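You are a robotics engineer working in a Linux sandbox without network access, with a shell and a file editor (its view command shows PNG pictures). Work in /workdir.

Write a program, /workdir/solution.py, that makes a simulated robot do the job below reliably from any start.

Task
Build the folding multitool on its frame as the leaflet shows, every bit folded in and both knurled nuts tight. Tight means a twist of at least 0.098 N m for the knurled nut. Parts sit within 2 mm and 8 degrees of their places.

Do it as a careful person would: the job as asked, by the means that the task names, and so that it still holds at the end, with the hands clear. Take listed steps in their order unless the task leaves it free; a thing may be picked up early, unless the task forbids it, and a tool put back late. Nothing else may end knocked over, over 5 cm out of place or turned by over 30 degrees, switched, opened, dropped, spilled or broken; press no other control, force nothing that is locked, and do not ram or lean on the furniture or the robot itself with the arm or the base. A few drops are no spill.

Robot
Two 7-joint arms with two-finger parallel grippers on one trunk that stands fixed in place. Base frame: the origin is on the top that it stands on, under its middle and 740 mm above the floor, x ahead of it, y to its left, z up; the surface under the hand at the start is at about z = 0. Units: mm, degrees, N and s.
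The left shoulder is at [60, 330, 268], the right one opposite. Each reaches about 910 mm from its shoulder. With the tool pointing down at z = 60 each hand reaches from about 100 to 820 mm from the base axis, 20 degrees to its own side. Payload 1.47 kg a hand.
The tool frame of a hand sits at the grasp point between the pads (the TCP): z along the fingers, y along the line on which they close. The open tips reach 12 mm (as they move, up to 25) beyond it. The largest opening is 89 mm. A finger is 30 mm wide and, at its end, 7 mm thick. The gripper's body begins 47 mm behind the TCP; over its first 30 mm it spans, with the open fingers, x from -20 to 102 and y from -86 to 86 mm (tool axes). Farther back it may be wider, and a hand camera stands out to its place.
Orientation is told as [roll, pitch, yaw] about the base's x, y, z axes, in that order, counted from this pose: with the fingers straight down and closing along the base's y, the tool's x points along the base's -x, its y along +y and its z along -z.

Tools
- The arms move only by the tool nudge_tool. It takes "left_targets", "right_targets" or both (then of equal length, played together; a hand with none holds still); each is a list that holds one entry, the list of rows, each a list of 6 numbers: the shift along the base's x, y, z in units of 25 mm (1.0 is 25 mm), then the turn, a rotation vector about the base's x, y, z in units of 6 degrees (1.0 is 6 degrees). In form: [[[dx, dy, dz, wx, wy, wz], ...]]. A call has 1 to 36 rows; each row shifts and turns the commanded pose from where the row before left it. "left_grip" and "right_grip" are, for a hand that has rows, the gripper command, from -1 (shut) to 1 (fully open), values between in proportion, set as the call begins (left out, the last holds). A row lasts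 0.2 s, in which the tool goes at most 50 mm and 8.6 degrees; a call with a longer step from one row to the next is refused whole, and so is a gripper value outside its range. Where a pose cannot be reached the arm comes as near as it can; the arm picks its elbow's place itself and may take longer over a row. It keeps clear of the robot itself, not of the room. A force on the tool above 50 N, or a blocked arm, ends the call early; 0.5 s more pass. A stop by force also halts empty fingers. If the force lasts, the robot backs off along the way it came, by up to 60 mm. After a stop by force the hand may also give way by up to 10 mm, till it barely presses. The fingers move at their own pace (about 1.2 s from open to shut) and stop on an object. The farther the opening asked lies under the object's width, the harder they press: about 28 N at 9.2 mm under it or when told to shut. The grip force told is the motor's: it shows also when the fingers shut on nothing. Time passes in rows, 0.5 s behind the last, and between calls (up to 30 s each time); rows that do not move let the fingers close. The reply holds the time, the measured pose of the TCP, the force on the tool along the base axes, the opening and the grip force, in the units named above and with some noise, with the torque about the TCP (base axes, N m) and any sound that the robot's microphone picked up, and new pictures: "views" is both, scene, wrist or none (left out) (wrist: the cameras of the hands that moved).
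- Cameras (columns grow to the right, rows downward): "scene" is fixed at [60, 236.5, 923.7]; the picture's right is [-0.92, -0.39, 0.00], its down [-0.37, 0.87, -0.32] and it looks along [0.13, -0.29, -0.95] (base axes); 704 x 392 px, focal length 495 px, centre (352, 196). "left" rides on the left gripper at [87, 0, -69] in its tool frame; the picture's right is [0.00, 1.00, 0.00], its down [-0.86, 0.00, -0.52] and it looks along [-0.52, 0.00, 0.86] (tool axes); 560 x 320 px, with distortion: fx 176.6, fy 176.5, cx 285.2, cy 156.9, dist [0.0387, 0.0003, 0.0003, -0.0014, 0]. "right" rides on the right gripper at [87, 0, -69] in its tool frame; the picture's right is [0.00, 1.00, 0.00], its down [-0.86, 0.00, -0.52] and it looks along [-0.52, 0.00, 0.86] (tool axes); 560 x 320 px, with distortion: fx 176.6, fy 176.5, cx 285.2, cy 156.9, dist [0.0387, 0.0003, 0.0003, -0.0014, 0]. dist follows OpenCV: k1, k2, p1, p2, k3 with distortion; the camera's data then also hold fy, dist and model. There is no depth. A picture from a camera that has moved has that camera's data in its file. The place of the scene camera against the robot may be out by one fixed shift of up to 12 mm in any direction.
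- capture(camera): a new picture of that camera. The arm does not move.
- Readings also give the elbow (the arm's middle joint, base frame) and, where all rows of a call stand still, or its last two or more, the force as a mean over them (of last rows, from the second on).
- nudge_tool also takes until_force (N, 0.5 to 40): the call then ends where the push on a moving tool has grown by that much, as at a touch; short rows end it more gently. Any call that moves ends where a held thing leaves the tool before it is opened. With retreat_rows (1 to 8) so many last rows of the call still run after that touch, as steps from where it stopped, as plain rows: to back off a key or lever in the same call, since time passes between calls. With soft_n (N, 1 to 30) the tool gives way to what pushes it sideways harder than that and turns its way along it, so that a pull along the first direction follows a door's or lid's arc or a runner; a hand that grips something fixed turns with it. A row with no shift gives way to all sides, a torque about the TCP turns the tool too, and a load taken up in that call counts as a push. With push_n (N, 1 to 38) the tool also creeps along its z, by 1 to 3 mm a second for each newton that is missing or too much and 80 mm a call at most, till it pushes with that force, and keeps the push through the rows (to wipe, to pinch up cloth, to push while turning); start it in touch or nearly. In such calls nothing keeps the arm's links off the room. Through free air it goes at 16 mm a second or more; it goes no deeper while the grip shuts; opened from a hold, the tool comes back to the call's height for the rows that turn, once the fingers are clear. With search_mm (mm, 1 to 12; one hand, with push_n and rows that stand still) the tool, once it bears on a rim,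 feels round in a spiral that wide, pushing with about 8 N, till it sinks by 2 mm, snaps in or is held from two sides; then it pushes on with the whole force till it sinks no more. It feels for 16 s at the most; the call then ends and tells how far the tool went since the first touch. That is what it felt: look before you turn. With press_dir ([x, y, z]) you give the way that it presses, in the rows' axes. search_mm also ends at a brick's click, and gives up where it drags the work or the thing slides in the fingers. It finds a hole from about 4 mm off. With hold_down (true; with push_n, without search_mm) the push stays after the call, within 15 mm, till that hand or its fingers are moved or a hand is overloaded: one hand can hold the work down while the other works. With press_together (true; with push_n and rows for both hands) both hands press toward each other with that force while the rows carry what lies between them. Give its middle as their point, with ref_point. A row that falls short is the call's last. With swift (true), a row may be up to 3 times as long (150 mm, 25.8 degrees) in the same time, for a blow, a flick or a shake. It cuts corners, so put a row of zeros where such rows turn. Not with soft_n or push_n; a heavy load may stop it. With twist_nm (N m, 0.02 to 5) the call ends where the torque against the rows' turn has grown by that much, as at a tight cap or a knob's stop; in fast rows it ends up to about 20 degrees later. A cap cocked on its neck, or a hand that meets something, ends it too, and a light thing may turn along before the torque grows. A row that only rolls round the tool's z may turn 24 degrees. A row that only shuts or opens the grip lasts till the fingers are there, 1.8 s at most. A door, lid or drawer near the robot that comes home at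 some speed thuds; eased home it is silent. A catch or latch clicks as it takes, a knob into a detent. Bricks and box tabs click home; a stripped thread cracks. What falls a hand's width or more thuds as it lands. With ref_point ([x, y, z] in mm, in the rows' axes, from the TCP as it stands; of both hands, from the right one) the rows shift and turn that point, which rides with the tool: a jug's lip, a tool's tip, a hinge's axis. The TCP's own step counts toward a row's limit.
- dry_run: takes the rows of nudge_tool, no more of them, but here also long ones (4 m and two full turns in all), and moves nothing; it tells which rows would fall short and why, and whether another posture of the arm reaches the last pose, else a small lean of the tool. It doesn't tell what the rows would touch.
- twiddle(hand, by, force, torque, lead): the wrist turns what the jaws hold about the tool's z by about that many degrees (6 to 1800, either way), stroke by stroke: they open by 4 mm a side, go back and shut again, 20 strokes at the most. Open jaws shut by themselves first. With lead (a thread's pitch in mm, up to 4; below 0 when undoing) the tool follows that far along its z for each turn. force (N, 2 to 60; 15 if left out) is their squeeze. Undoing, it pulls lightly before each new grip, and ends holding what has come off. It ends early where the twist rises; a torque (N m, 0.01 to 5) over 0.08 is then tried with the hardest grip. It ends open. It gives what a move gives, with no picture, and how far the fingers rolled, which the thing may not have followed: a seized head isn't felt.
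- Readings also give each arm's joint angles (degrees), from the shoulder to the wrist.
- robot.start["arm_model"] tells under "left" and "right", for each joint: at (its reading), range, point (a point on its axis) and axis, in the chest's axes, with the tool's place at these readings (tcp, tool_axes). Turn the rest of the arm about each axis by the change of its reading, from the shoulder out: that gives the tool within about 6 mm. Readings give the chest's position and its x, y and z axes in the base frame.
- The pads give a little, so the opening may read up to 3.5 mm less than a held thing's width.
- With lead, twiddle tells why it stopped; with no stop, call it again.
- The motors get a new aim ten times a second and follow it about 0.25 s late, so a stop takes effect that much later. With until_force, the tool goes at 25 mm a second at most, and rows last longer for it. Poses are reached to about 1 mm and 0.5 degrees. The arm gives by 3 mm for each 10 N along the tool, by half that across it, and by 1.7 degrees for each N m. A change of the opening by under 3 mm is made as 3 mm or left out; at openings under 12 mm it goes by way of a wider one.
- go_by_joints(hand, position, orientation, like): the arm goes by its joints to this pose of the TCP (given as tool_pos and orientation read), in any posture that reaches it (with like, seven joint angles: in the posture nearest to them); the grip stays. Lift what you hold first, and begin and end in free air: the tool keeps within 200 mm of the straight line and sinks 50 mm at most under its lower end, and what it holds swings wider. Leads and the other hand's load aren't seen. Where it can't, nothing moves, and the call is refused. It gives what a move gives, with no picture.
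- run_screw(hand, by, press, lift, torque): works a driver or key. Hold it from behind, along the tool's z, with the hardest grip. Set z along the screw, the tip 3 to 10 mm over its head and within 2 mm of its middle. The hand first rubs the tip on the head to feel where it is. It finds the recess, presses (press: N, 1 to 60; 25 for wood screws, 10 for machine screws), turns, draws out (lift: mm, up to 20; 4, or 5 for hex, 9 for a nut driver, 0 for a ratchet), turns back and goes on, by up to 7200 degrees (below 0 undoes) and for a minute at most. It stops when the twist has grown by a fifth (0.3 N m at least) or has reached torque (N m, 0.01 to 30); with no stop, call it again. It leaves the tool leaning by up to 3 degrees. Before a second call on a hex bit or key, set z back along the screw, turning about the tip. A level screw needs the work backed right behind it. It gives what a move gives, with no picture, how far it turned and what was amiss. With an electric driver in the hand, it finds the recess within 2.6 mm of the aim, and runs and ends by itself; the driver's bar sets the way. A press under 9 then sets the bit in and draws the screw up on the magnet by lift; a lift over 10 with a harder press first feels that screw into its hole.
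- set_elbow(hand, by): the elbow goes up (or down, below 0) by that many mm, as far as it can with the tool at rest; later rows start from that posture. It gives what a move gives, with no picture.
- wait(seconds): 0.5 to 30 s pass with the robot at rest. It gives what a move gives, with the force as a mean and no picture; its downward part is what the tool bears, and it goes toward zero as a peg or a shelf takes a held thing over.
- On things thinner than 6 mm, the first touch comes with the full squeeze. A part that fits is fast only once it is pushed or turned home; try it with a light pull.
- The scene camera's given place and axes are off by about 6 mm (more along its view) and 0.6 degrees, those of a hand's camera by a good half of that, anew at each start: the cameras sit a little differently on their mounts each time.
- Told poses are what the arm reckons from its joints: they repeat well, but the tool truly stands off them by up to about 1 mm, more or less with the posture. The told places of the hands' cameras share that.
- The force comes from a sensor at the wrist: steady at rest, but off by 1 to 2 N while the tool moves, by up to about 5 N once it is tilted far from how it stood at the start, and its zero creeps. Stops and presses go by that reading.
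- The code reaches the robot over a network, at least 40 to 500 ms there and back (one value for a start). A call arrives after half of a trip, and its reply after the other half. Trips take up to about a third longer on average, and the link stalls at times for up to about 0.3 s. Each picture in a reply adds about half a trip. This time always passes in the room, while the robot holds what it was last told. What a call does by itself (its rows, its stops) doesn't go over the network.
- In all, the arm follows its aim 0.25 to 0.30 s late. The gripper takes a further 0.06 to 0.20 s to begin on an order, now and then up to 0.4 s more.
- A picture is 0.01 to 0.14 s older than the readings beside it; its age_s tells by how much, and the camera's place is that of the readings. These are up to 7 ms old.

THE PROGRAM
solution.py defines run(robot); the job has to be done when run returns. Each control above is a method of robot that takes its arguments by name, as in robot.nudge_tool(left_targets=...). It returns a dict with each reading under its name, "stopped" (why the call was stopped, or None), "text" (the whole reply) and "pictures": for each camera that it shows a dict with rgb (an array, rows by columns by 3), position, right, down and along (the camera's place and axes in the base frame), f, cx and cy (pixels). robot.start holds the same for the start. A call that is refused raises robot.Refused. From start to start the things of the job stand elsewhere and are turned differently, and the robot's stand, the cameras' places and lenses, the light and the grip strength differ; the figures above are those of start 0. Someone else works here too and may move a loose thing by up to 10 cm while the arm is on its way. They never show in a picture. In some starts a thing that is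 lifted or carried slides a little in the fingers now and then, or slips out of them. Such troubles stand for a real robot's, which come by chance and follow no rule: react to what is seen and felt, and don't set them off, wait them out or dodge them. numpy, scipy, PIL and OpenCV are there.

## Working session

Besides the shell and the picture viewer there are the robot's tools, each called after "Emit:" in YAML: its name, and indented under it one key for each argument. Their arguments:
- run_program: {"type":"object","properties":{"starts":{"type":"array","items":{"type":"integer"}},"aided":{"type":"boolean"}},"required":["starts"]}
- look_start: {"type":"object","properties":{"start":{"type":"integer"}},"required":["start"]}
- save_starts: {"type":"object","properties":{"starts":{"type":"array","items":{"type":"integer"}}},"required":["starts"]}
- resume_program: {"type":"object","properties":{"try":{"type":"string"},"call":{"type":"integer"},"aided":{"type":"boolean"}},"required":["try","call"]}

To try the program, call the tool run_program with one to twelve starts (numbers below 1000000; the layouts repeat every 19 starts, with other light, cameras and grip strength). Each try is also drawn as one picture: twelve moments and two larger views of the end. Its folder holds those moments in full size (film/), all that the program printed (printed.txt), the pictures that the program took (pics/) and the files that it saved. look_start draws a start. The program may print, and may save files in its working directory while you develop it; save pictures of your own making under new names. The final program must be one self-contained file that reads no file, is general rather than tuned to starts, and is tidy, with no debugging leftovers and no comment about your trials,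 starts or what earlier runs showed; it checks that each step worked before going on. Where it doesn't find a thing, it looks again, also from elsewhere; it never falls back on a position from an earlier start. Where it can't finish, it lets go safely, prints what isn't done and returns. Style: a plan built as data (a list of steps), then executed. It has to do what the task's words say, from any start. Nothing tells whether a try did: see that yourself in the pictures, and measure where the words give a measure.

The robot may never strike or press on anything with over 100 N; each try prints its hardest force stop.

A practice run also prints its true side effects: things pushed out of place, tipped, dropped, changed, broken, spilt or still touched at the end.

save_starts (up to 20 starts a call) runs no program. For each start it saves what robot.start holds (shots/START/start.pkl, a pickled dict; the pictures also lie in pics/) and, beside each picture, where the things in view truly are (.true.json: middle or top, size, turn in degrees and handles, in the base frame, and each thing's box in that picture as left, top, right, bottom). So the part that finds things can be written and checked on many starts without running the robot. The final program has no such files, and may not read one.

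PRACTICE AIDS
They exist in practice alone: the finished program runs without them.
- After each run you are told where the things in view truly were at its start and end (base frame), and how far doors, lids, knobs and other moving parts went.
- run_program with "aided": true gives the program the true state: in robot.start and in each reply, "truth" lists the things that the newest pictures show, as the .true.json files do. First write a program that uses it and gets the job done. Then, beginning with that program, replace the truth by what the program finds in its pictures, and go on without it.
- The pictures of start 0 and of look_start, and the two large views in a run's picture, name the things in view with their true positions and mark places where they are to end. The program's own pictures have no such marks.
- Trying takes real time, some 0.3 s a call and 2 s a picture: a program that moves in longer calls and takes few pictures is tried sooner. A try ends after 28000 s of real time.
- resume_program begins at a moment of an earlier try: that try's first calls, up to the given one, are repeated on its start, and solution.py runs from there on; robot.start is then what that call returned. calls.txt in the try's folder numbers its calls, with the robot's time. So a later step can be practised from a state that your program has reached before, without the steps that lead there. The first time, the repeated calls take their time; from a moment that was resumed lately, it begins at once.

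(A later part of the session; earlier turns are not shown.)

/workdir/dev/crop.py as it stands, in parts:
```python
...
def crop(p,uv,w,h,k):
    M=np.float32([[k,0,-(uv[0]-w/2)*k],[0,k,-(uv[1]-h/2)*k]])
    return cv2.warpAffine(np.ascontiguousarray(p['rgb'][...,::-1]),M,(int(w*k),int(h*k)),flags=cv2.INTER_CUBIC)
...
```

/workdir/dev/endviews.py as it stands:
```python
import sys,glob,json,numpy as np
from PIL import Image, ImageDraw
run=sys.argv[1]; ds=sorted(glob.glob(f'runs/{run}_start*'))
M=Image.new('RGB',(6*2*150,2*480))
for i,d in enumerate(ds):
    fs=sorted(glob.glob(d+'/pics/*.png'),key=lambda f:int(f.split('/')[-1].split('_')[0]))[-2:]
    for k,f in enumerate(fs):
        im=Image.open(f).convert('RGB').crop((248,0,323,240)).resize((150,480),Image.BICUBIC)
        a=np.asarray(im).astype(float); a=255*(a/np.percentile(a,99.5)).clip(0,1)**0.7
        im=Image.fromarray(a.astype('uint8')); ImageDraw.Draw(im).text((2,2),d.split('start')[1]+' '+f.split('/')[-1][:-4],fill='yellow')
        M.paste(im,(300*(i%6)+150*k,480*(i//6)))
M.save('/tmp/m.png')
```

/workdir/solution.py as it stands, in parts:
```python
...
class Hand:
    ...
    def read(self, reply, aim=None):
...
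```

View /tmp/m.png

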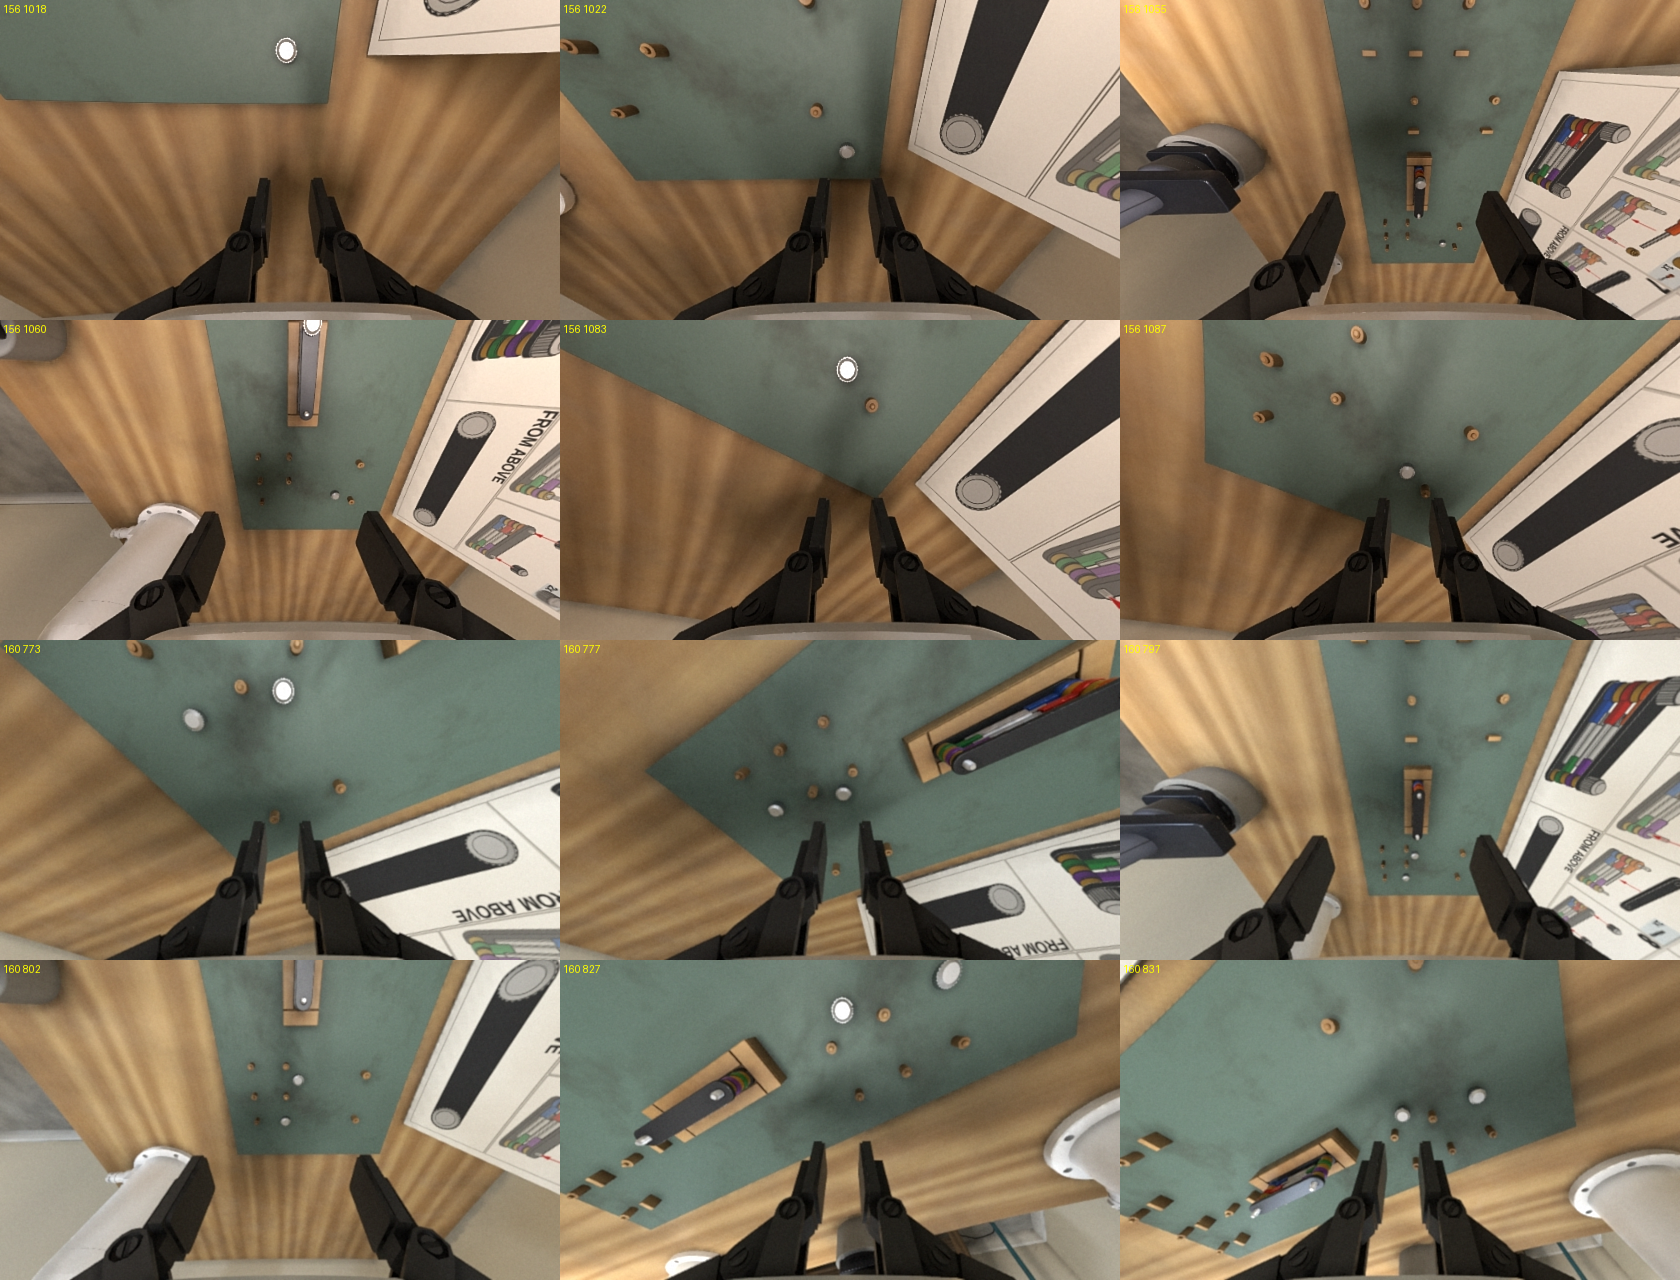

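Emit:
run_program:
  starts: [163,164,165,166,167,168,169,170,171,172,173,174]

```text
start 163: the program ran to its end; ended at 1760 s after 1046 calls; force stops 0; side effects: none; picture: runs/065_start163/film.png
truly, at the start (base frame, mm): blue hex bit middle [305.0, 214.0, 24.0], turned -90.0 degrees; brass spacer middle [195.0, -115.0, 24.0], turned -90.0 degrees; green star bit middle [250.0, 113.0, 24.0], turned -90.0 degrees; brass spacer middle [195.0, -160.0, 24.0], turned -90.0 degrees; red hex bit middle [195.0, 213.0, 24.0], turned -90.0 degrees; purple cross bit middle [360.0, 114.0, 24.0], turned -90.0 degrees; brass spacer middle [243.0, -115.0, 24.0], turned -90.0 degrees; orange hex bit middle [250.0, 213.0, 24.0], turned -90.0 degrees; brass spacer middle [243.0, -160.0, 24.0], turned -90.0 degrees; black side plate middle [355.0, -165.0, 23.0], turned -90.0 degrees; knurled nut middle [236.0, -86.0, 14.0], turned -76.0 degrees; multitool leaflet middle [559.0, -20.0, 133.0], turned -89.0 degrees; multitool frame middle [260.0, -5.0, 45.0], turned -90.0 degrees; multitool job board middle [285.0, -5.0, 14.0], turned -90.0 degrees
truly, at the end (base frame, mm): blue hex bit middle [260.0, 6.0, 32.0], turned -89.0 degrees; green star bit middle [260.0, -15.0, 37.0], turned 92.0 degrees; red hex bit middle [260.0, 6.0, 42.0], turned -90.0 degrees; orange hex bit middle [260.0, 6.0, 52.0], turned -90.0 degrees; black side plate middle [260.0, -4.0, 57.0], turned -90.0 degrees; knurled nut middle [261.0, -42.0, 64.0], turned -69.0 degrees; knurled nut middle [260.0, 32.0, 64.0], turned -79.0 degrees; multitool frame middle [260.0, -5.0, 45.0], turned -89.0 degrees; multitool job board middle [285.0, -5.0, 14.0], turned -90.0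 degrees; multitool leaflet middle [559.0, -20.0, 133.0], turned -89.0 degrees
tighten the right nut: the nut does not come tight
The multitool is built, with every bit folded in and both nuts tight.

start 164: the program ran to its end; ended at 1785 s after 951 calls; force stops 0; side effects: none; picture: runs/065_start164/film.png
truly, at the start (base frame, mm): blue hex bit middle [305.0, 164.0, 24.0], turned -90.0 degrees; brass spacer middle [195.0, -165.0, 24.0], turned -90.0 degrees; green star bit middle [250.0, 63.0, 24.0], turned -90.0 degrees; brass spacer middle [195.0, -210.0, 24.0], turned -90.0 degrees; red hex bit middle [195.0, 163.0, 24.0], turned -90.0 degrees; brass spacer middle [195.0, -255.0, 24.0], turned -90.0 degrees; purple cross bit middle [360.0, 64.0, 24.0], turned -90.0 degrees; brass spacer middle [243.0, -165.0, 24.0], turned -90.0 degrees; orange hex bit middle [250.0, 163.0, 24.0], turned -90.0 degrees; brass spacer middle [243.0, -210.0, 24.0], turned -90.0 degrees; black side plate middle [355.0, -215.0, 23.0], turned -90.0 degrees; knurled nut middle [194.0, -226.0, 14.0], turned -97.0 degrees; knurled nut middle [299.0, -110.0, 14.0], turned 141.0 degrees; multitool leaflet middle [550.0, -55.0, 133.0], turned -92.0 degrees; multitool frame middle [260.0, -55.0, 45.0], turned -90.0 degrees; multitool job board middle [285.0, -55.0, 14.0], turned -90.0 degrees
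truly, at the end (base frame, mm): blue hex bit middle [260.0, -44.0, 32.0], turned -89.0 degrees; green star bit middle [260.0, -65.0, 37.0], turned 90.0 degrees; black side plate middle [260.0, -54.0, 57.0], turned -90.0 degrees; knurled nut middle [260.0, -92.0, 64.0], turned -105.0 degrees; knurled nut middle [260.0, -18.0, 64.0], turned -136.0 degrees; multitool frame middle [260.0, -55.0, 45.0], turned -90.0 degrees; multitool job board middle [285.0, -55.0, 14.0], turned -90.0 degrees; multitool leaflet middle [550.0, -55.0, 133.0], turned -92.0 degrees
put the blue bit on the left post: the blue bit slipped out of the fingers
put a spacer on the left post: the spacer slipped out of the fingers
The multitool is built, with every bit folded in and both nuts tight.

start 165: the program ran to its end; ended at 1504 s after 1070 calls; force stops 0; side effects: none; picture: runs/065_start165/film.png
truly, at the start (base frame, mm): blue hex bit middle [355.0, 314.0, 24.0], turned -90.0 degrees; brass spacer middle [245.0, -15.0, 24.0], turned -90.0 degrees; green star bit middle [300.0, 214.0, 24.0], turned -90.0 degrees; brass spacer middle [245.0, -60.0, 24.0], turned -90.0 degrees; red hex bit middle [245.0, 313.0, 24.0], turned -90.0 degrees; brass spacer middle [245.0, -105.0, 24.0], turned -90.0 degrees; purple cross bit middle [410.0, 214.0, 24.0], turned -90.0 degrees; brass spacer middle [293.0, -15.0, 24.0], turned -90.0 degrees; orange hex bit middle [300.0, 314.0, 24.0], turned -90.0 degrees; brass spacer middle [293.0, -60.0, 24.0], turned -90.0 degrees; black side plate middle [405.0, -65.0, 23.0], turned -90.0 degrees; knurled nut middle [442.0, -145.0, 14.0], turned -52.0 degrees; knurled nut middle [168.0, -220.0, 5.0], turned -157.0 degrees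; multitool frame middle [310.0, 95.0, 45.0], turned -90.0 degrees; multitool leaflet middle [599.0, 99.0, 133.0], turned -89.0 degrees; multitool job board middle [335.0, 95.0, 14.0], turned -90.0 degrees
truly, at the end (base frame, mm): blue hex bit middle [310.0, 106.0, 32.0], turned -89.0 degrees; green star bit middle [310.0, 85.0, 37.0], turned 91.0 degrees; red hex bit middle [310.0, 106.0, 42.0], turned -89.0 degrees; black side plate middle [310.0, 96.0, 57.0], turned -90.0 degrees; knurled nut middle [310.0, 133.0, 64.0], turned -50.0 degrees; knurled nut middle [310.0, 59.0, 64.0], turned 171.0 degrees; multitool frame middle [310.0, 96.0, 45.0], turned -89.0 degrees; multitool job board middle [335.0, 95.0, 14.0], turned -90.0 degrees; multitool leaflet middle [599.0, 99.0, 133.0], turned -89.0 degrees
put the orange bit on the left post: the orange bit slipped out of the fingers
put the orange bit on the left post: the fingers missed the orange bit
put the orange bit on the left post: the orange bit is not where it was seen
put the orange bit on the left post: the fingers missed the orange bit
put the orange bit on the left post: the fingers missed the orange bit
The multitool is built, with every bit folded in and both nuts tight.

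start 166: the program ran to its end; ended at 1390 s after 851 calls; force stops 0; side effects: none; picture: runs/065_start166/film.png
truly, at the start (base frame, mm): blue hex bit middle [305.0, 164.0, 24.0], turned -90.0 degrees; brass spacer middle [195.0, -165.0, 24.0], turned -90.0 degrees; green star bit middle [250.0, 63.0, 24.0], turned -90.0 degrees; brass spacer middle [195.0, -210.0, 24.0], turned -90.0 degrees; red hex bit middle [195.0, 163.0, 24.0], turned -90.0 degrees; brass spacer middle [195.0, -255.0, 24.0], turned -90.0 degrees; purple cross bit middle [360.0, 64.0, 24.0], turned -90.0 degrees; brass spacer middle [243.0, -165.0, 24.0], turned -90.0 degrees; orange hex bit middle [250.0, 163.0, 24.0], turned -90.0 degrees; brass spacer middle [243.0, -210.0, 24.0], turned -90.0 degrees; black side plate middle [355.0, -215.0, 23.0], turned -90.0 degrees; knurled nut middle [293.0, -201.0, 14.0], turned 137.0 degrees; knurled nut middle [308.0, 23.0, 14.0], turned 18.0 degrees; multitool leaflet middle [546.0, -52.0, 133.0], turned -91.0 degrees; multitool frame middle [260.0, -55.0, 45.0], turned -90.0 degrees; multitool job board middle [285.0, -55.0, 14.0], turned -90.0 degrees
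truly, at the end (base frame, mm): blue hex bit middle [260.0, -45.0, 32.0], turned -90.0 degrees; green star bit middle [259.0, -66.0, 37.0], turned 91.0 degrees; red hex bit middle [260.0, -45.0, 42.0], turned -90.0 degrees; orange hex bit middle [260.0, -45.0, 52.0], turned -90.0 degrees; black side plate middle [260.0, -55.0, 57.0], turned -90.0 degrees; knurled nut middle [260.0, -92.0, 64.0], turned -176.0 degrees; knurled nut middle [260.0, -18.0, 64.0], turned 8.0 degrees; multitool frame middle [260.0, -55.0, 45.0], turned -90.0 degrees; multitool job board middle [285.0, -55.0, 14.0], turned -90.0 degrees; multitool leaflet middle [546.0, -52.0, 133.0], turned -91.0 degrees
The multitool is built, with every bit folded in and both nuts tight.

start 167: the program ran to its end; ended at 2243 s after 1424 calls; force stops 0; side effects: none; picture: runs/065_start167/film.png
truly, at the start (base frame, mm): blue hex bit middle [305.0, 264.0, 24.0], turned -90.0 degrees; green star bit middle [250.0, 163.0, 24.0], turned -90.0 degrees; brass spacer middle [195.0, -110.0, 24.0], turned -90.0 degrees; red hex bit middle [195.0, 263.0, 24.0], turned -90.0 degrees; purple cross bit middle [360.0, 164.0, 24.0], turned -90.0 degrees; brass spacer middle [243.0, -65.0, 24.0], turned -90.0 degrees; orange hex bit middle [250.0, 263.0, 24.0], turned -90.0 degrees; brass spacer middle [243.0, -110.0, 24.0], turned -90.0 degrees; black side plate middle [355.0, -115.0, 23.0], turned -90.0 degrees; knurled nut middle [371.0, -212.0, 14.0], turned 62.0 degrees; knurled nut middle [244.0, -311.0, 5.0], turned -40.0 degrees; multitool leaflet middle [547.0, 35.0, 133.0], turned -91.0 degrees; multitool frame middle [260.0, 45.0, 45.0], turned -90.0 degrees; multitool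 job board middle [285.0, 45.0, 14.0], turned -90.0 degrees
truly, at the end (base frame, mm): blue hex bit middle [260.0, 56.0, 32.0], turned -90.0 degrees; black side plate middle [260.0, 46.0, 57.0], turned -89.0 degrees; knurled nut middle [260.0, 82.0, 64.0], turned 56.0 degrees; knurled nut middle [261.0, 8.0, 64.0], turned -60.0 degrees; multitool frame middle [260.0, 45.0, 45.0], turned -89.0 degrees; multitool job board middle [285.0, 45.0, 14.0], turned -90.0 degrees; multitool leaflet middle [547.0, 35.0, 133.0], turned -91.0 degrees
put the red bit on the left post: the red bit slipped out of the fingers
put the red bit on the left post: what was taken for the red bit does not lift
put the red bit on the left post: the fingers missed the red bit
put the purple bit on the right post: the purple bit slipped out of the fingers
put the side plate on both posts: the plate slipped out of the fingers
put the side plate on both posts: the fingers do not get down beside the plate
put the side plate on both posts: the fingers missed the plate
put the side plate on both posts: the fingers missed the plate
The multitool is built, with every bit folded in and both nuts tight.

start 168: the program ran to its end; ended at 1334 s after 842 calls; force stops 0; side effects: none; picture: runs/065_start168/film.png
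truly, at the start (base frame, mm): blue hex bit middle [355.0, 263.0, 24.0], turned -90.0 degrees; brass spacer middle [245.0, -65.0, 24.0], turned -90.0 degrees; green star bit middle [300.0, 163.0, 24.0], turned -90.0 degrees; brass spacer middle [245.0, -110.0, 24.0], turned -90.0 degrees; red hex bit middle [245.0, 263.0, 24.0], turned -90.0 degrees; brass spacer middle [245.0, -155.0, 24.0], turned -90.0 degrees; purple cross bit middle [410.0, 163.0, 24.0], turned -90.0 degrees; brass spacer middle [293.0, -65.0, 24.0], turned -90.0 degrees; orange hex bit middle [300.0, 263.0, 24.0], turned -90.0 degrees; brass spacer middle [293.0, -110.0, 24.0], turned -90.0 degrees; black side plate middle [405.0, -115.0, 23.0], turned -90.0 degrees; knurled nut middle [397.0, -27.0, 14.0], turned 85.0 degrees; knurled nut middle [412.0, 88.0, 14.0], turned -51.0 degrees; multitool frame middle [310.0, 45.0, 45.0], turned -90.0 degrees; multitool leaflet middle [599.0, 68.0, 133.0], turned -87.0 degrees; multitool job board middle [335.0, 45.0, 14.0], turned -90.0 degrees
truly, at the end (base frame, mm): black side plate middle [310.0, 45.0, 57.0], turned -90.0 degrees; knurled nut middle [310.0, 82.0, 64.0], turned 69.0 degrees; knurled nut middle [310.0, 8.0, 64.0], turned -67.0 degrees; multitool job board middle [335.0, 45.0, 14.0], turned -90.0 degrees; multitool leaflet middle [599.0, 68.0, 133.0], turned -87.0 degrees
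The multitool is built, with every bit folded in and both nuts tight.

start 169: the program ran to its end; ended at 1649 s after 994 calls; force stops 0; side effects: none; picture: runs/065_start169/film.png
truly, at the start (base frame, mm): blue hex bit middle [305.0, 164.0, 24.0], turned -90.0 degrees; brass spacer middle [195.0, -165.0, 24.0], turned -90.0 degrees; green star bit middle [250.0, 63.0, 24.0], turned -90.0 degrees; brass spacer middle [195.0, -210.0, 24.0], turned -90.0 degrees; red hex bit middle [195.0, 163.0, 24.0], turned -90.0 degrees; brass spacer middle [195.0, -255.0, 24.0], turned -90.0 degrees; purple cross bit middle [360.0, 64.0, 24.0], turned -90.0 degrees; brass spacer middle [243.0, -165.0, 24.0], turned -90.0 degrees; orange hex bit middle [250.0, 163.0, 24.0], turned -90.0 degrees; brass spacer middle [243.0, -210.0, 24.0], turned -90.0 degrees; black side plate middle [355.0, -215.0, 23.0], turned -90.0 degrees; knurled nut middle [25.0, -199.0, 5.0], turned -126.0 degrees; knurled nut middle [261.0, -237.0, 14.0], turned 61.0 degrees; multitool leaflet middle [548.0, -44.0, 133.0], turned -89.0 degrees; multitool frame middle [260.0, -55.0, 45.0], turned -90.0 degrees; multitool job board middle [285.0, -55.0, 14.0], turned -90.0 degrees
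truly, at the end (base frame, mm): blue hex bit middle [260.0, -45.0, 32.0], turned -89.0 degrees; green star bit middle [260.0, -66.0, 37.0], turned 90.0 degrees; red hex bit middle [260.0, -45.0, 42.0], turned -90.0 degrees; orange hex bit middle [260.0, -45.0, 52.0], turned -90.0 degrees; black side plate middle [260.0, -55.0, 57.0], turned -89.0 degrees; knurled nut middle [261.0, -92.0, 64.0], turned 177.0 degrees; knurled nut middle [260.0, -18.0, 64.0], turned 59.0 degrees; multitool frame middle [260.0, -55.0, 45.0], turned -89.0 degrees; multitool job board middle [285.0, -55.0, 14.0], turned -90.0 degrees; multitool leaflet middle [548.0, -44.0, 133.0], turned -89.0 degrees
fold the red bit in: the red bit is not folded in
The multitool is built, with every bit folded in and both nuts tight.

start 170: the program ran to its end; ended at 1701 s after 1084 calls; force stops 0; side effects: none; picture: runs/065_start170/film.png
truly, at the start (base frame, mm): blue hex bit middle [305.0, 163.0, 24.0], turned -90.0 degrees; brass spacer middle [195.0, -165.0, 24.0], turned -90.0 degrees; green star bit middle [250.0, 63.0, 24.0], turned -90.0 degrees; red hex bit middle [195.0, 163.0, 24.0], turned -90.0 degrees; brass spacer middle [195.0, -255.0, 24.0], turned -90.0 degrees; purple cross bit middle [360.0, 63.0, 24.0], turned -90.0 degrees; brass spacer middle [243.0, -165.0, 24.0], turned -90.0 degrees; orange hex bit middle [250.0, 163.0, 24.0], turned -90.0 degrees; brass spacer middle [243.0, -210.0, 24.0], turned -90.0 degrees; black side plate middle [355.0, -215.0, 23.0], turned -90.0 degrees; knurled nut middle [196.0, -79.0, 14.0], turned 62.0 degrees; knurled nut middle [392.0, -248.0, 14.0], turned -64.0 degrees; multitool leaflet middle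 [553.0, -76.0, 133.0], turned -93.0 degrees; multitool frame middle [260.0, -55.0, 45.0], turned -90.0 degrees; multitool job board middle [285.0, -55.0, 14.0], turned -90.0 degrees
truly, at the end (base frame, mm): blue hex bit middle [261.0, -44.0, 32.0], turned -89.0 degrees; green star bit middle [261.0, -65.0, 37.0], turned 90.0 degrees; orange hex bit middle [261.0, -44.0, 52.0], turned -90.0 degrees; black side plate middle [261.0, -55.0, 57.0], turned -89.0 degrees; knurled nut middle [261.0, -18.0, 64.0], turned 105.0 degrees; knurled nut middle [262.0, -92.0, 64.0], turned -80.0 degrees; multitool frame middle [261.0, -55.0, 45.0], turned -90.0 degrees; multitool leaflet middle [553.0, -76.0, 133.0], turned -93.0 degrees; multitool job board middle [286.0, -55.0, 14.0], turned -90.0 degrees
put the orange bit on the left post: the orange bit slipped out of the fingers
put the orange bit on the left post: the fingers missed the orange bit
put the orange bit on the left post: the fingers do not get down beside the orange bit
put the orange bit on the left post: the fingers do not get down beside the orange bit
put the orange bit on the left post: the fingers do not get down beside the orange bit
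The multitool is built, with every bit folded in and both nuts tight.

start 171: the program ran to its end; ended at 1576 s after 993 calls; force stops 0; side effects: none; picture: runs/065_start171/film.png
truly, at the start (base frame, mm): blue hex bit middle [305.0, 214.0, 24.0], turned -90.0 degrees; brass spacer middle [195.0, -115.0, 24.0], turned -90.0 degrees; green star bit middle [250.0, 113.0, 24.0], turned -90.0 degrees; brass spacer middle [195.0, -160.0, 24.0], turned -90.0 degrees; red hex bit middle [195.0, 213.0, 24.0], turned -90.0 degrees; brass spacer middle [195.0, -205.0, 24.0], turned -90.0 degrees; purple cross bit middle [360.0, 114.0, 24.0], turned -90.0 degrees; brass spacer middle [243.0, -115.0, 24.0], turned -90.0 degrees; orange hex bit middle [250.0, 213.0, 24.0], turned -90.0 degrees; brass spacer middle [243.0, -160.0, 24.0], turned -90.0 degrees; black side plate middle [355.0, -165.0, 23.0], turned -90.0 degrees; knurled nut middle [119.0, 100.0, 5.0], turned -78.0 degrees; knurled nut middle [406.0, -182.0, 14.0], turned -155.0 degrees; multitool leaflet middle [551.0, -18.0, 133.0], turned -92.0 degrees; multitool frame middle [260.0, -5.0, 45.0], turned -90.0 degrees; multitool job board middle [285.0, -5.0, 14.0], turned -90.0 degrees
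truly, at the end (base frame, mm): blue hex bit middle [260.0, 6.0, 32.0], turned -90.0 degrees; green star bit middle [260.0, -15.0, 37.0], turned 90.0 degrees; black side plate middle [260.0, -4.0, 57.0], turned -90.0 degrees; knurled nut middle [260.0, -41.0, 64.0], turned -151.0 degrees; knurled nut middle [260.0, 33.0, 64.0], turned -166.0 degrees; multitool frame middle [260.0, -4.0, 45.0], turned -90.0 degrees; multitool leaflet middle [551.0, -18.0, 133.0], turned -92.0 degrees; multitool job board middle [285.0, -5.0, 14.0], turned -90.0 degrees
start the left nut: the fingers missed the nut
start the left nut: the nut is not where it was seen
The multitool is built, with every bit folded in and both nuts tight.

start 172: the program ran to its end; ended at 1418 s after 855 calls; force stops 0; side effects: none; picture: runs/065_start172/film.png
truly, at the start (base frame, mm): blue hex bit middle [355.0, 214.0, 24.0], turned -90.0 degrees; brass spacer middle [245.0, -115.0, 24.0], turned -90.0 degrees; green star bit middle [300.0, 114.0, 24.0], turned -90.0 degrees; brass spacer middle [245.0, -160.0, 24.0], turned -90.0 degrees; red hex bit middle [245.0, 213.0, 24.0], turned -90.0 degrees; brass spacer middle [245.0, -205.0, 24.0], turned -90.0 degrees; purple cross bit middle [410.0, 114.0, 24.0], turned -90.0 degrees; brass spacer middle [293.0, -115.0, 24.0], turned -90.0 degrees; orange hex bit middle [300.0, 214.0, 24.0], turned -90.0 degrees; brass spacer middle [293.0, -160.0, 24.0], turned -90.0 degrees; black side plate middle [405.0, -165.0, 23.0], turned -90.0 degrees; knurled nut middle [158.0, -186.0, 5.0], turned 37.0 degrees; knurled nut middle [436.0, -109.0, 14.0], turned -99.0 degrees; multitool frame middle [310.0, -5.0, 45.0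], turned -90.0 degrees; multitool job board middle [335.0, -5.0, 14.0], turned -90.0 degrees; multitool leaflet middle [601.0, -13.0, 133.0], turned -92.0 degrees
truly, at the end (base frame, mm): blue hex bit middle [310.0, 5.0, 32.0], turned -90.0 degrees; black side plate middle [310.0, -5.0, 57.0], turned -90.0 degrees; knurled nut middle [310.0, -42.0, 64.0], turned 24.0 degrees; knurled nut middle [310.0, 32.0, 64.0], turned -116.0 degrees; multitool frame middle [310.0, -5.0, 45.0], turned -90.0 degrees; multitool job board middle [335.0, -5.0, 14.0], turned -90.0 degrees
The multitool is built, with every bit folded in and both nuts tight.

start 173: the program ran to its end; ended at 1293 s after 837 calls; force stops 0; side effects: none; picture: runs/065_start173/film.png
truly, at the start (base frame, mm): blue hex bit middle [355.0, 263.0, 24.0], turned -90.0 degrees; brass spacer middle [245.0, -65.0, 24.0], turned -90.0 degrees; green star bit middle [300.0, 163.0, 24.0], turned -90.0 degrees; brass spacer middle [245.0, -110.0, 24.0], turned -90.0 degrees; red hex bit middle [245.0, 263.0, 24.0], turned -90.0 degrees; brass spacer middle [245.0, -155.0, 24.0], turned -90.0 degrees; purple cross bit middle [410.0, 163.0, 24.0], turned -90.0 degrees; brass spacer middle [293.0, -65.0, 24.0], turned -90.0 degrees; orange hex bit middle [300.0, 263.0, 24.0], turned -90.0 degrees; brass spacer middle [293.0, -110.0, 24.0], turned -90.0 degrees; black side plate middle [405.0, -115.0, 23.0], turned -90.0 degrees; knurled nut middle [461.0, 45.0, 14.0], turned -85.0 degrees; knurled nut middle [205.0, -31.0, 14.0], turned 86.0 degrees; multitool frame middle [310.0, 45.0, 45.0], turned -90.0 degrees; multitool job board middle [335.0, 45.0, 14.0], turned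 -90.0 degrees; multitool leaflet middle [597.0, 56.0, 133.0], turned -90.0 degrees
truly, at the end (base frame, mm): blue hex bit middle [310.0, 55.0, 32.0], turned -89.0 degrees; green star bit middle [310.0, 34.0, 37.0], turned 90.0 degrees; red hex bit middle [310.0, 55.0, 42.0], turned -89.0 degrees; purple cross bit middle [310.0, 34.0, 47.0], turned 91.0 degrees; orange hex bit middle [310.0, 55.0, 52.0], turned -90.0 degrees; black side plate middle [310.0, 45.0, 57.0], turned -89.0 degrees; knurled nut middle [310.0, 8.0, 64.0], turned -127.0 degrees; knurled nut middle [310.0, 82.0, 64.0], turned 83.0 degrees; multitool frame middle [310.0, 45.0, 45.0], turned -90.0 degrees; multitool job board middle [335.0, 45.0, 14.0], turned -90.0 degrees; multitool leaflet middle [597.0, 56.0, 133.0], turned -90.0 degrees
The multitool is built, with every bit folded in and both nuts tight.

start 174: the program ran to its end; ended at 1526 s after 904 calls; force stops 0; side effects: none; picture: runs/065_start174/film.png
truly, at the start (base frame, mm): blue hex bit middle [305.0, 264.0, 24.0], turned -90.0 degrees; brass spacer middle [195.0, -65.0, 24.0], turned -90.0 degrees; green star bit middle [250.0, 163.0, 24.0], turned -90.0 degrees; brass spacer middle [195.0, -110.0, 24.0], turned -90.0 degrees; red hex bit middle [195.0, 263.0, 24.0], turned -90.0 degrees; brass spacer middle [195.0, -155.0, 24.0], turned -90.0 degrees; purple cross bit middle [360.0, 164.0, 24.0], turned -90.0 degrees; brass spacer middle [243.0, -65.0, 24.0], turned -90.0 degrees; orange hex bit middle [250.0, 263.0, 24.0], turned -90.0 degrees; brass spacer middle [243.0, -110.0, 24.0], turned -90.0 degrees; black side plate middle [355.0, -115.0, 23.0], turned -90.0 degrees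; knurled nut middle [218.0, 86.0, 14.0], turned 39.0 degrees; knurled nut middle [115.0, -81.0, 5.0], turned 18.0 degrees; multitool leaflet middle [543.0, 71.0, 133.0], turned -88.0 degrees; multitool frame middle [260.0, 45.0, 45.0], turned -90.0 degrees; multitool job board middle [285.0, 45.0, 14.0], turned -90.0 degrees
truly, at the end (base frame, mm): blue hex bit middle [260.0, 56.0, 32.0], turned -90.0 degrees; green star bit middle [260.0, 35.0, 37.0], turned 90.0 degrees; black side plate middle [260.0, 45.0, 57.0], turned -90.0 degrees; knurled nut middle [260.0, 82.0, 64.0], turned -50.0 degrees; knurled nut middle [260.0, 8.0, 64.0], turned 4.0 degrees; multitool leaflet middle [543.0, 71.0, 133.0], turned -88.0 degrees; multitool frame middle [260.0, 45.0, 45.0], turned -89.0 degrees; multitool job board middle [285.0, 45.0, 14.0], turned -90.0 degrees
The multitool is built, with every bit folded in and both nuts tight.
```

```bash
cd /workdir; python3 dev/endviews.py 065; cp /tmp/m.png /tmp/m1.png; python3 - <<'EOF'
from PIL import Image, ImageDraw
import glob
ds=sorted(glob.glob('runs/065_start*'))
M=Image.new('RGB',(4*480,3*480))
for i,d in enumerate(ds):
    f=sorted(glob.glob(d+'/film/*.png'))[-1]
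    im=Image.open(f).convert('RGB').crop((200,40,520,360)).resize((480,480),Image.BICUBIC); ImageDraw.Draw(im).text((3,3),d[-3:],fill='yellow'); M.paste(im,(480*(i%4),480*(i//4)))
M.save('/tmp/m2.png')
EOF
```

```text
(no output)
```

View /tmp/m1.png

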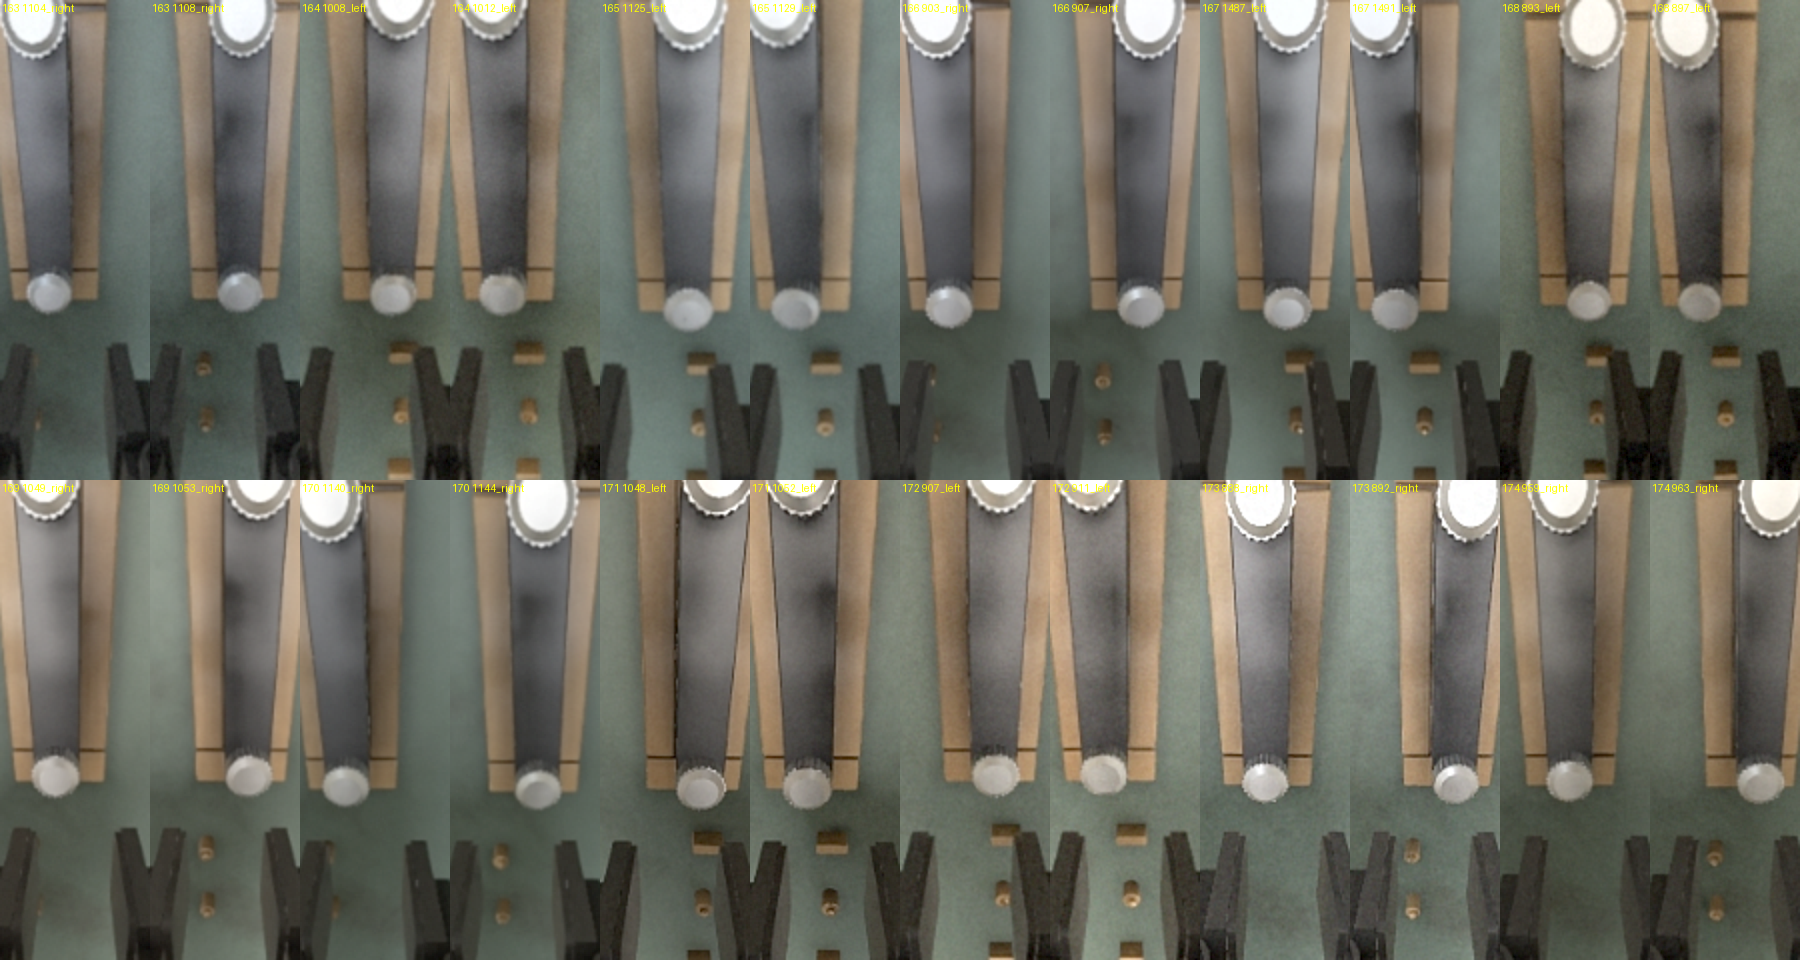

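View /tmp/m2.png

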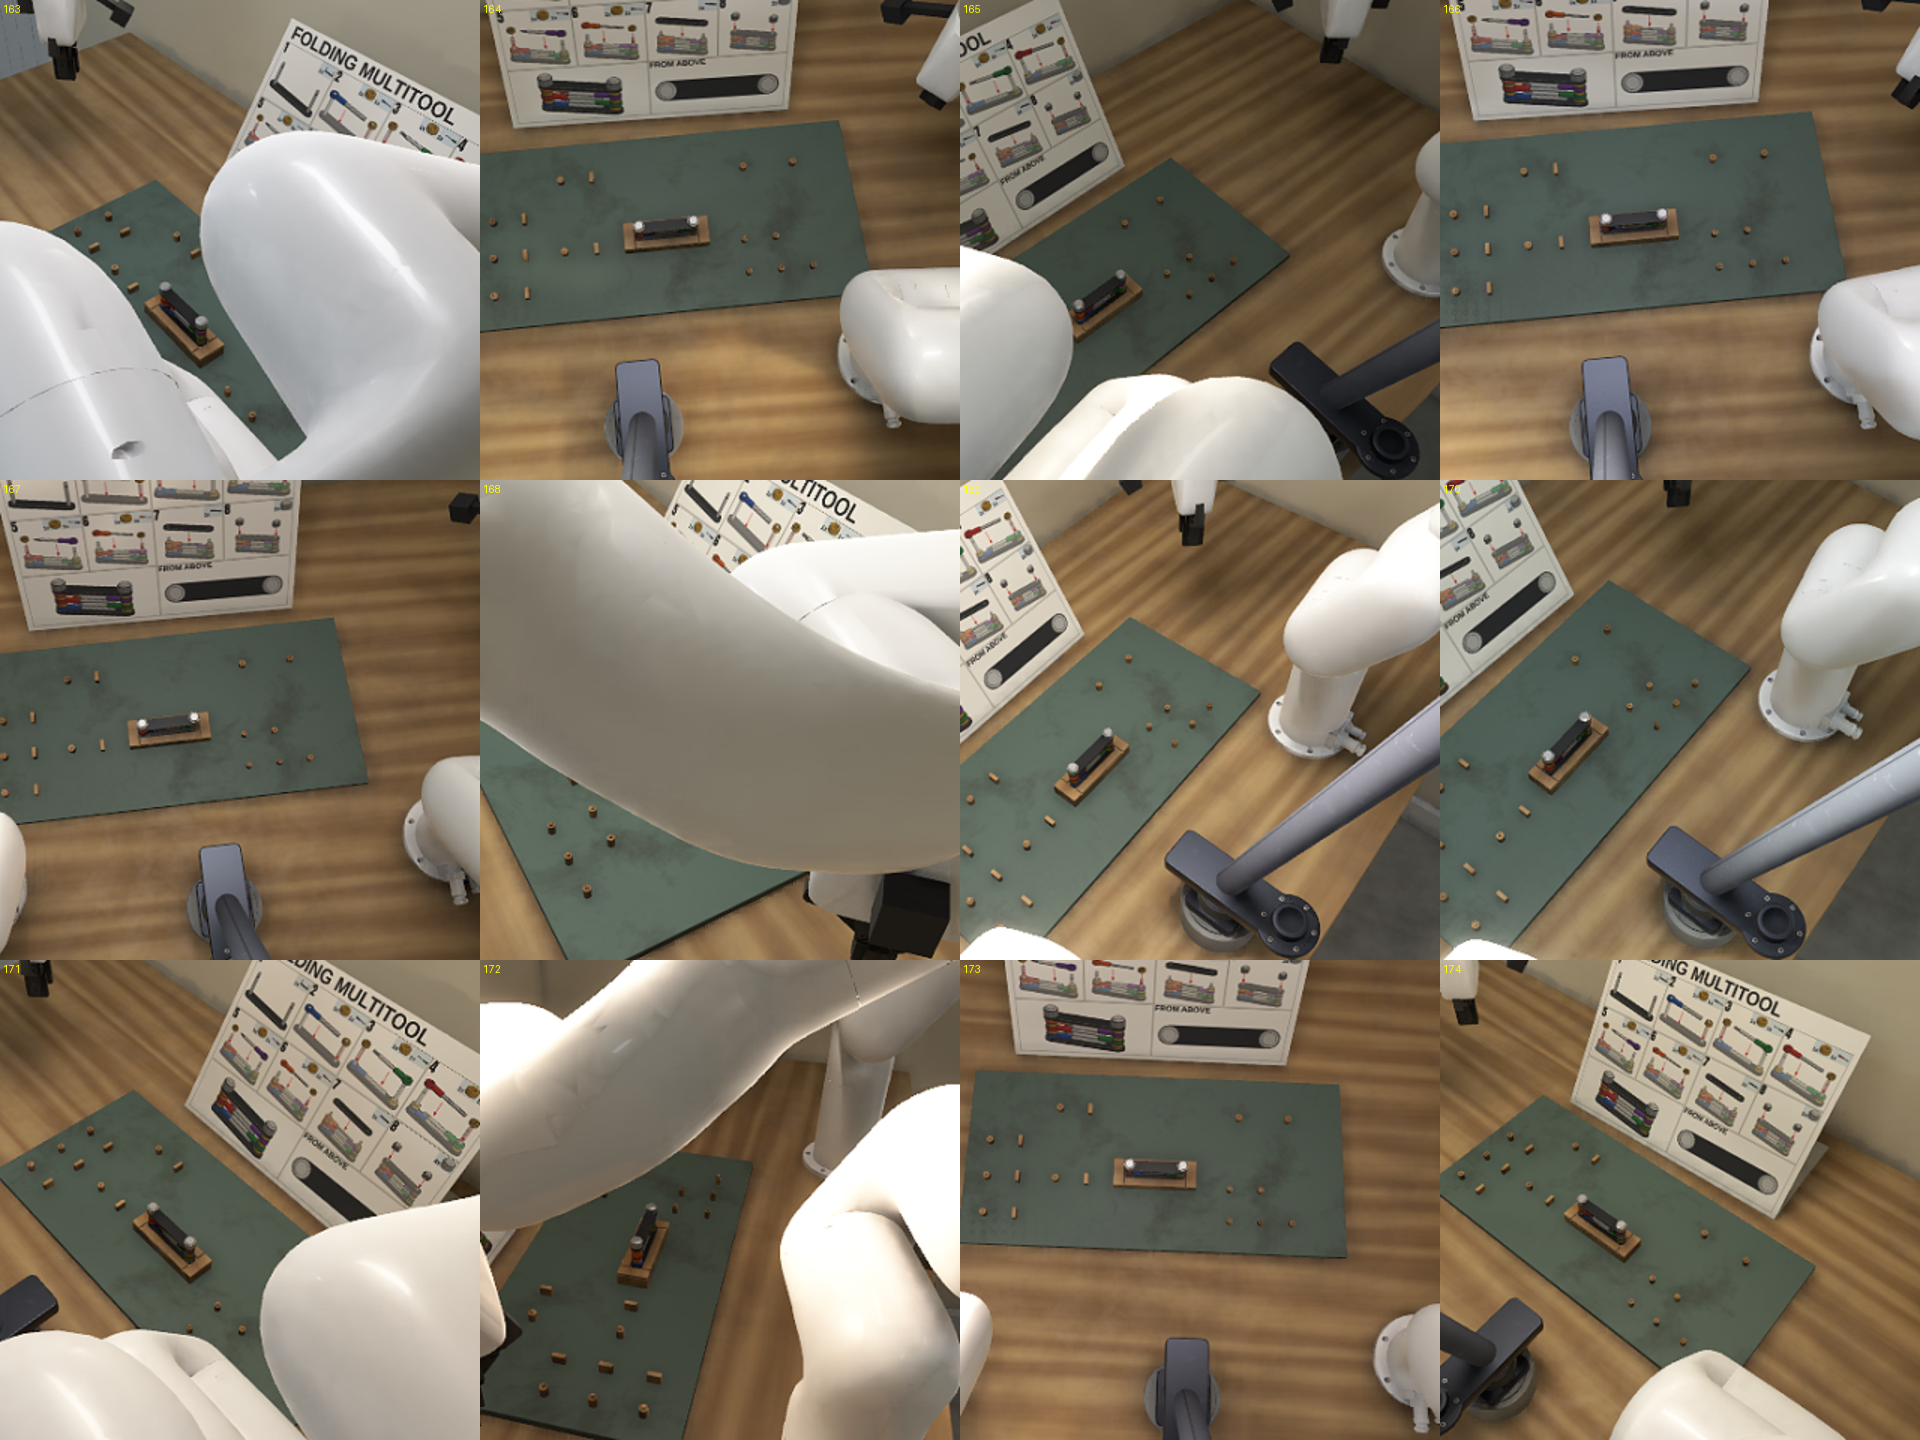

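```bash
cd /workdir; cmp solution.py runs/065_start174/solution.py && cmp solution.py runs/064_start151/solution.py && echo same; python3 -m pyflakes solution.py; sed -n 1,24p solution.py; echo ...; grep -n -i "open(\|pickle\|truth\|debug\|trial[s ]\|earlier\|start [0-9]\|layout\|TODO\|print(" solution.py; echo; for k in "slipped" "missed" "do not get down" "does not go onto" "not folded in" "sticks out" "come tight" "does not lift"; do echo "$k: $(cat runs/06[45]_start*/printed.txt | grep -c "$k") in $(grep -l "$k" runs/06[45]_start*/printed.txt | wc -l) tries"; done
```

```text
same
"""Builds the folding multitool: five bits and five spacers on the frame's two posts, the side plate, and two nuts.

The hand cameras are calibrated on the frame's holder and find the parts by tint and outline. Fitting goes by touch.
The plan, a list of steps, and its execution are at the end of the file.
"""
from collections import namedtuple
from functools import cached_property
from itertools import product

import cv2
import numpy as np
from numpy.lib.stride_tricks import sliding_window_view
from scipy.ndimage import median_filter
from scipy.optimize import least_squares
from scipy.spatial.transform import Rotation

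# Lengths are in mm, angles in degrees, places in the robot's base frame.
UP = np.array([0.0, 0.0, 1.0])


# ---------------------------------------------------------------- geometry

def turn(vector):
    return Rotation.from_rotvec(np.array(vector, float), degrees=True).as_matrix()
...
321:            trial = placed(values)
398:            return np.concatenate(parts + [0.3 * (trial - start) / spread])
1636:        print(f'{step.words}: {trouble}')
1638:            print(f'{step.words}: {mishap}')
1658:        print('Not done: ' + '; '.join(dict.fromkeys(step.words for step in undone)))
1660:        print('The multitool is built, with every bit folded in and both nuts tight.')

slipped: 10 in 7 tries
missed: 9 in 5 tries
do not get down: 5 in 3 tries
does not go onto: 2 in 2 tries
not folded in: 2 in 2 tries
sticks out: 1 in 1 tries
come tight: 2 in 2 tries
does not lift: 1 in 1 tries
python3.13: No module named pyflakes
```

```bash
cd /workdir; python3 - <<'EOF'
import ast,re,builtins
s=open('solution.py').read(); t=ast.parse(s)
names=set()
for n in ast.walk(t):
    if isinstance(n,(ast.FunctionDef,ast.ClassDef)): names.add(n.name)
    if isinstance(n,(ast.Import,ast.ImportFrom)): names|={a.asname or a.name for a in n.names}
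for n in t.body:
    if isinstance(n,ast.Assign): names|={x.id for x in ast.walk(n) if isinstance(x,ast.Name) and isinstance(x.ctx,ast.Store)}
print('unused:',[n for n in names if len(re.findall(r'\b%s\b'%n,s))<2])
stored={x.id for x in ast.walk(t) if isinstance(x,ast.Name) and isinstance(x.ctx,ast.Store)}|{a.arg for a in ast.walk(t) if isinstance(a,ast.arg)}|{h.name for h in ast.walk(t) if isinstance(h,ast.ExceptHandler)}|names|set(dir(builtins))
print('undefined:',{x.id for x in ast.walk(t) if isinstance(x,ast.Name)}-stored)
EOF
```

```text
unused: ['run']
undefined: set()
```

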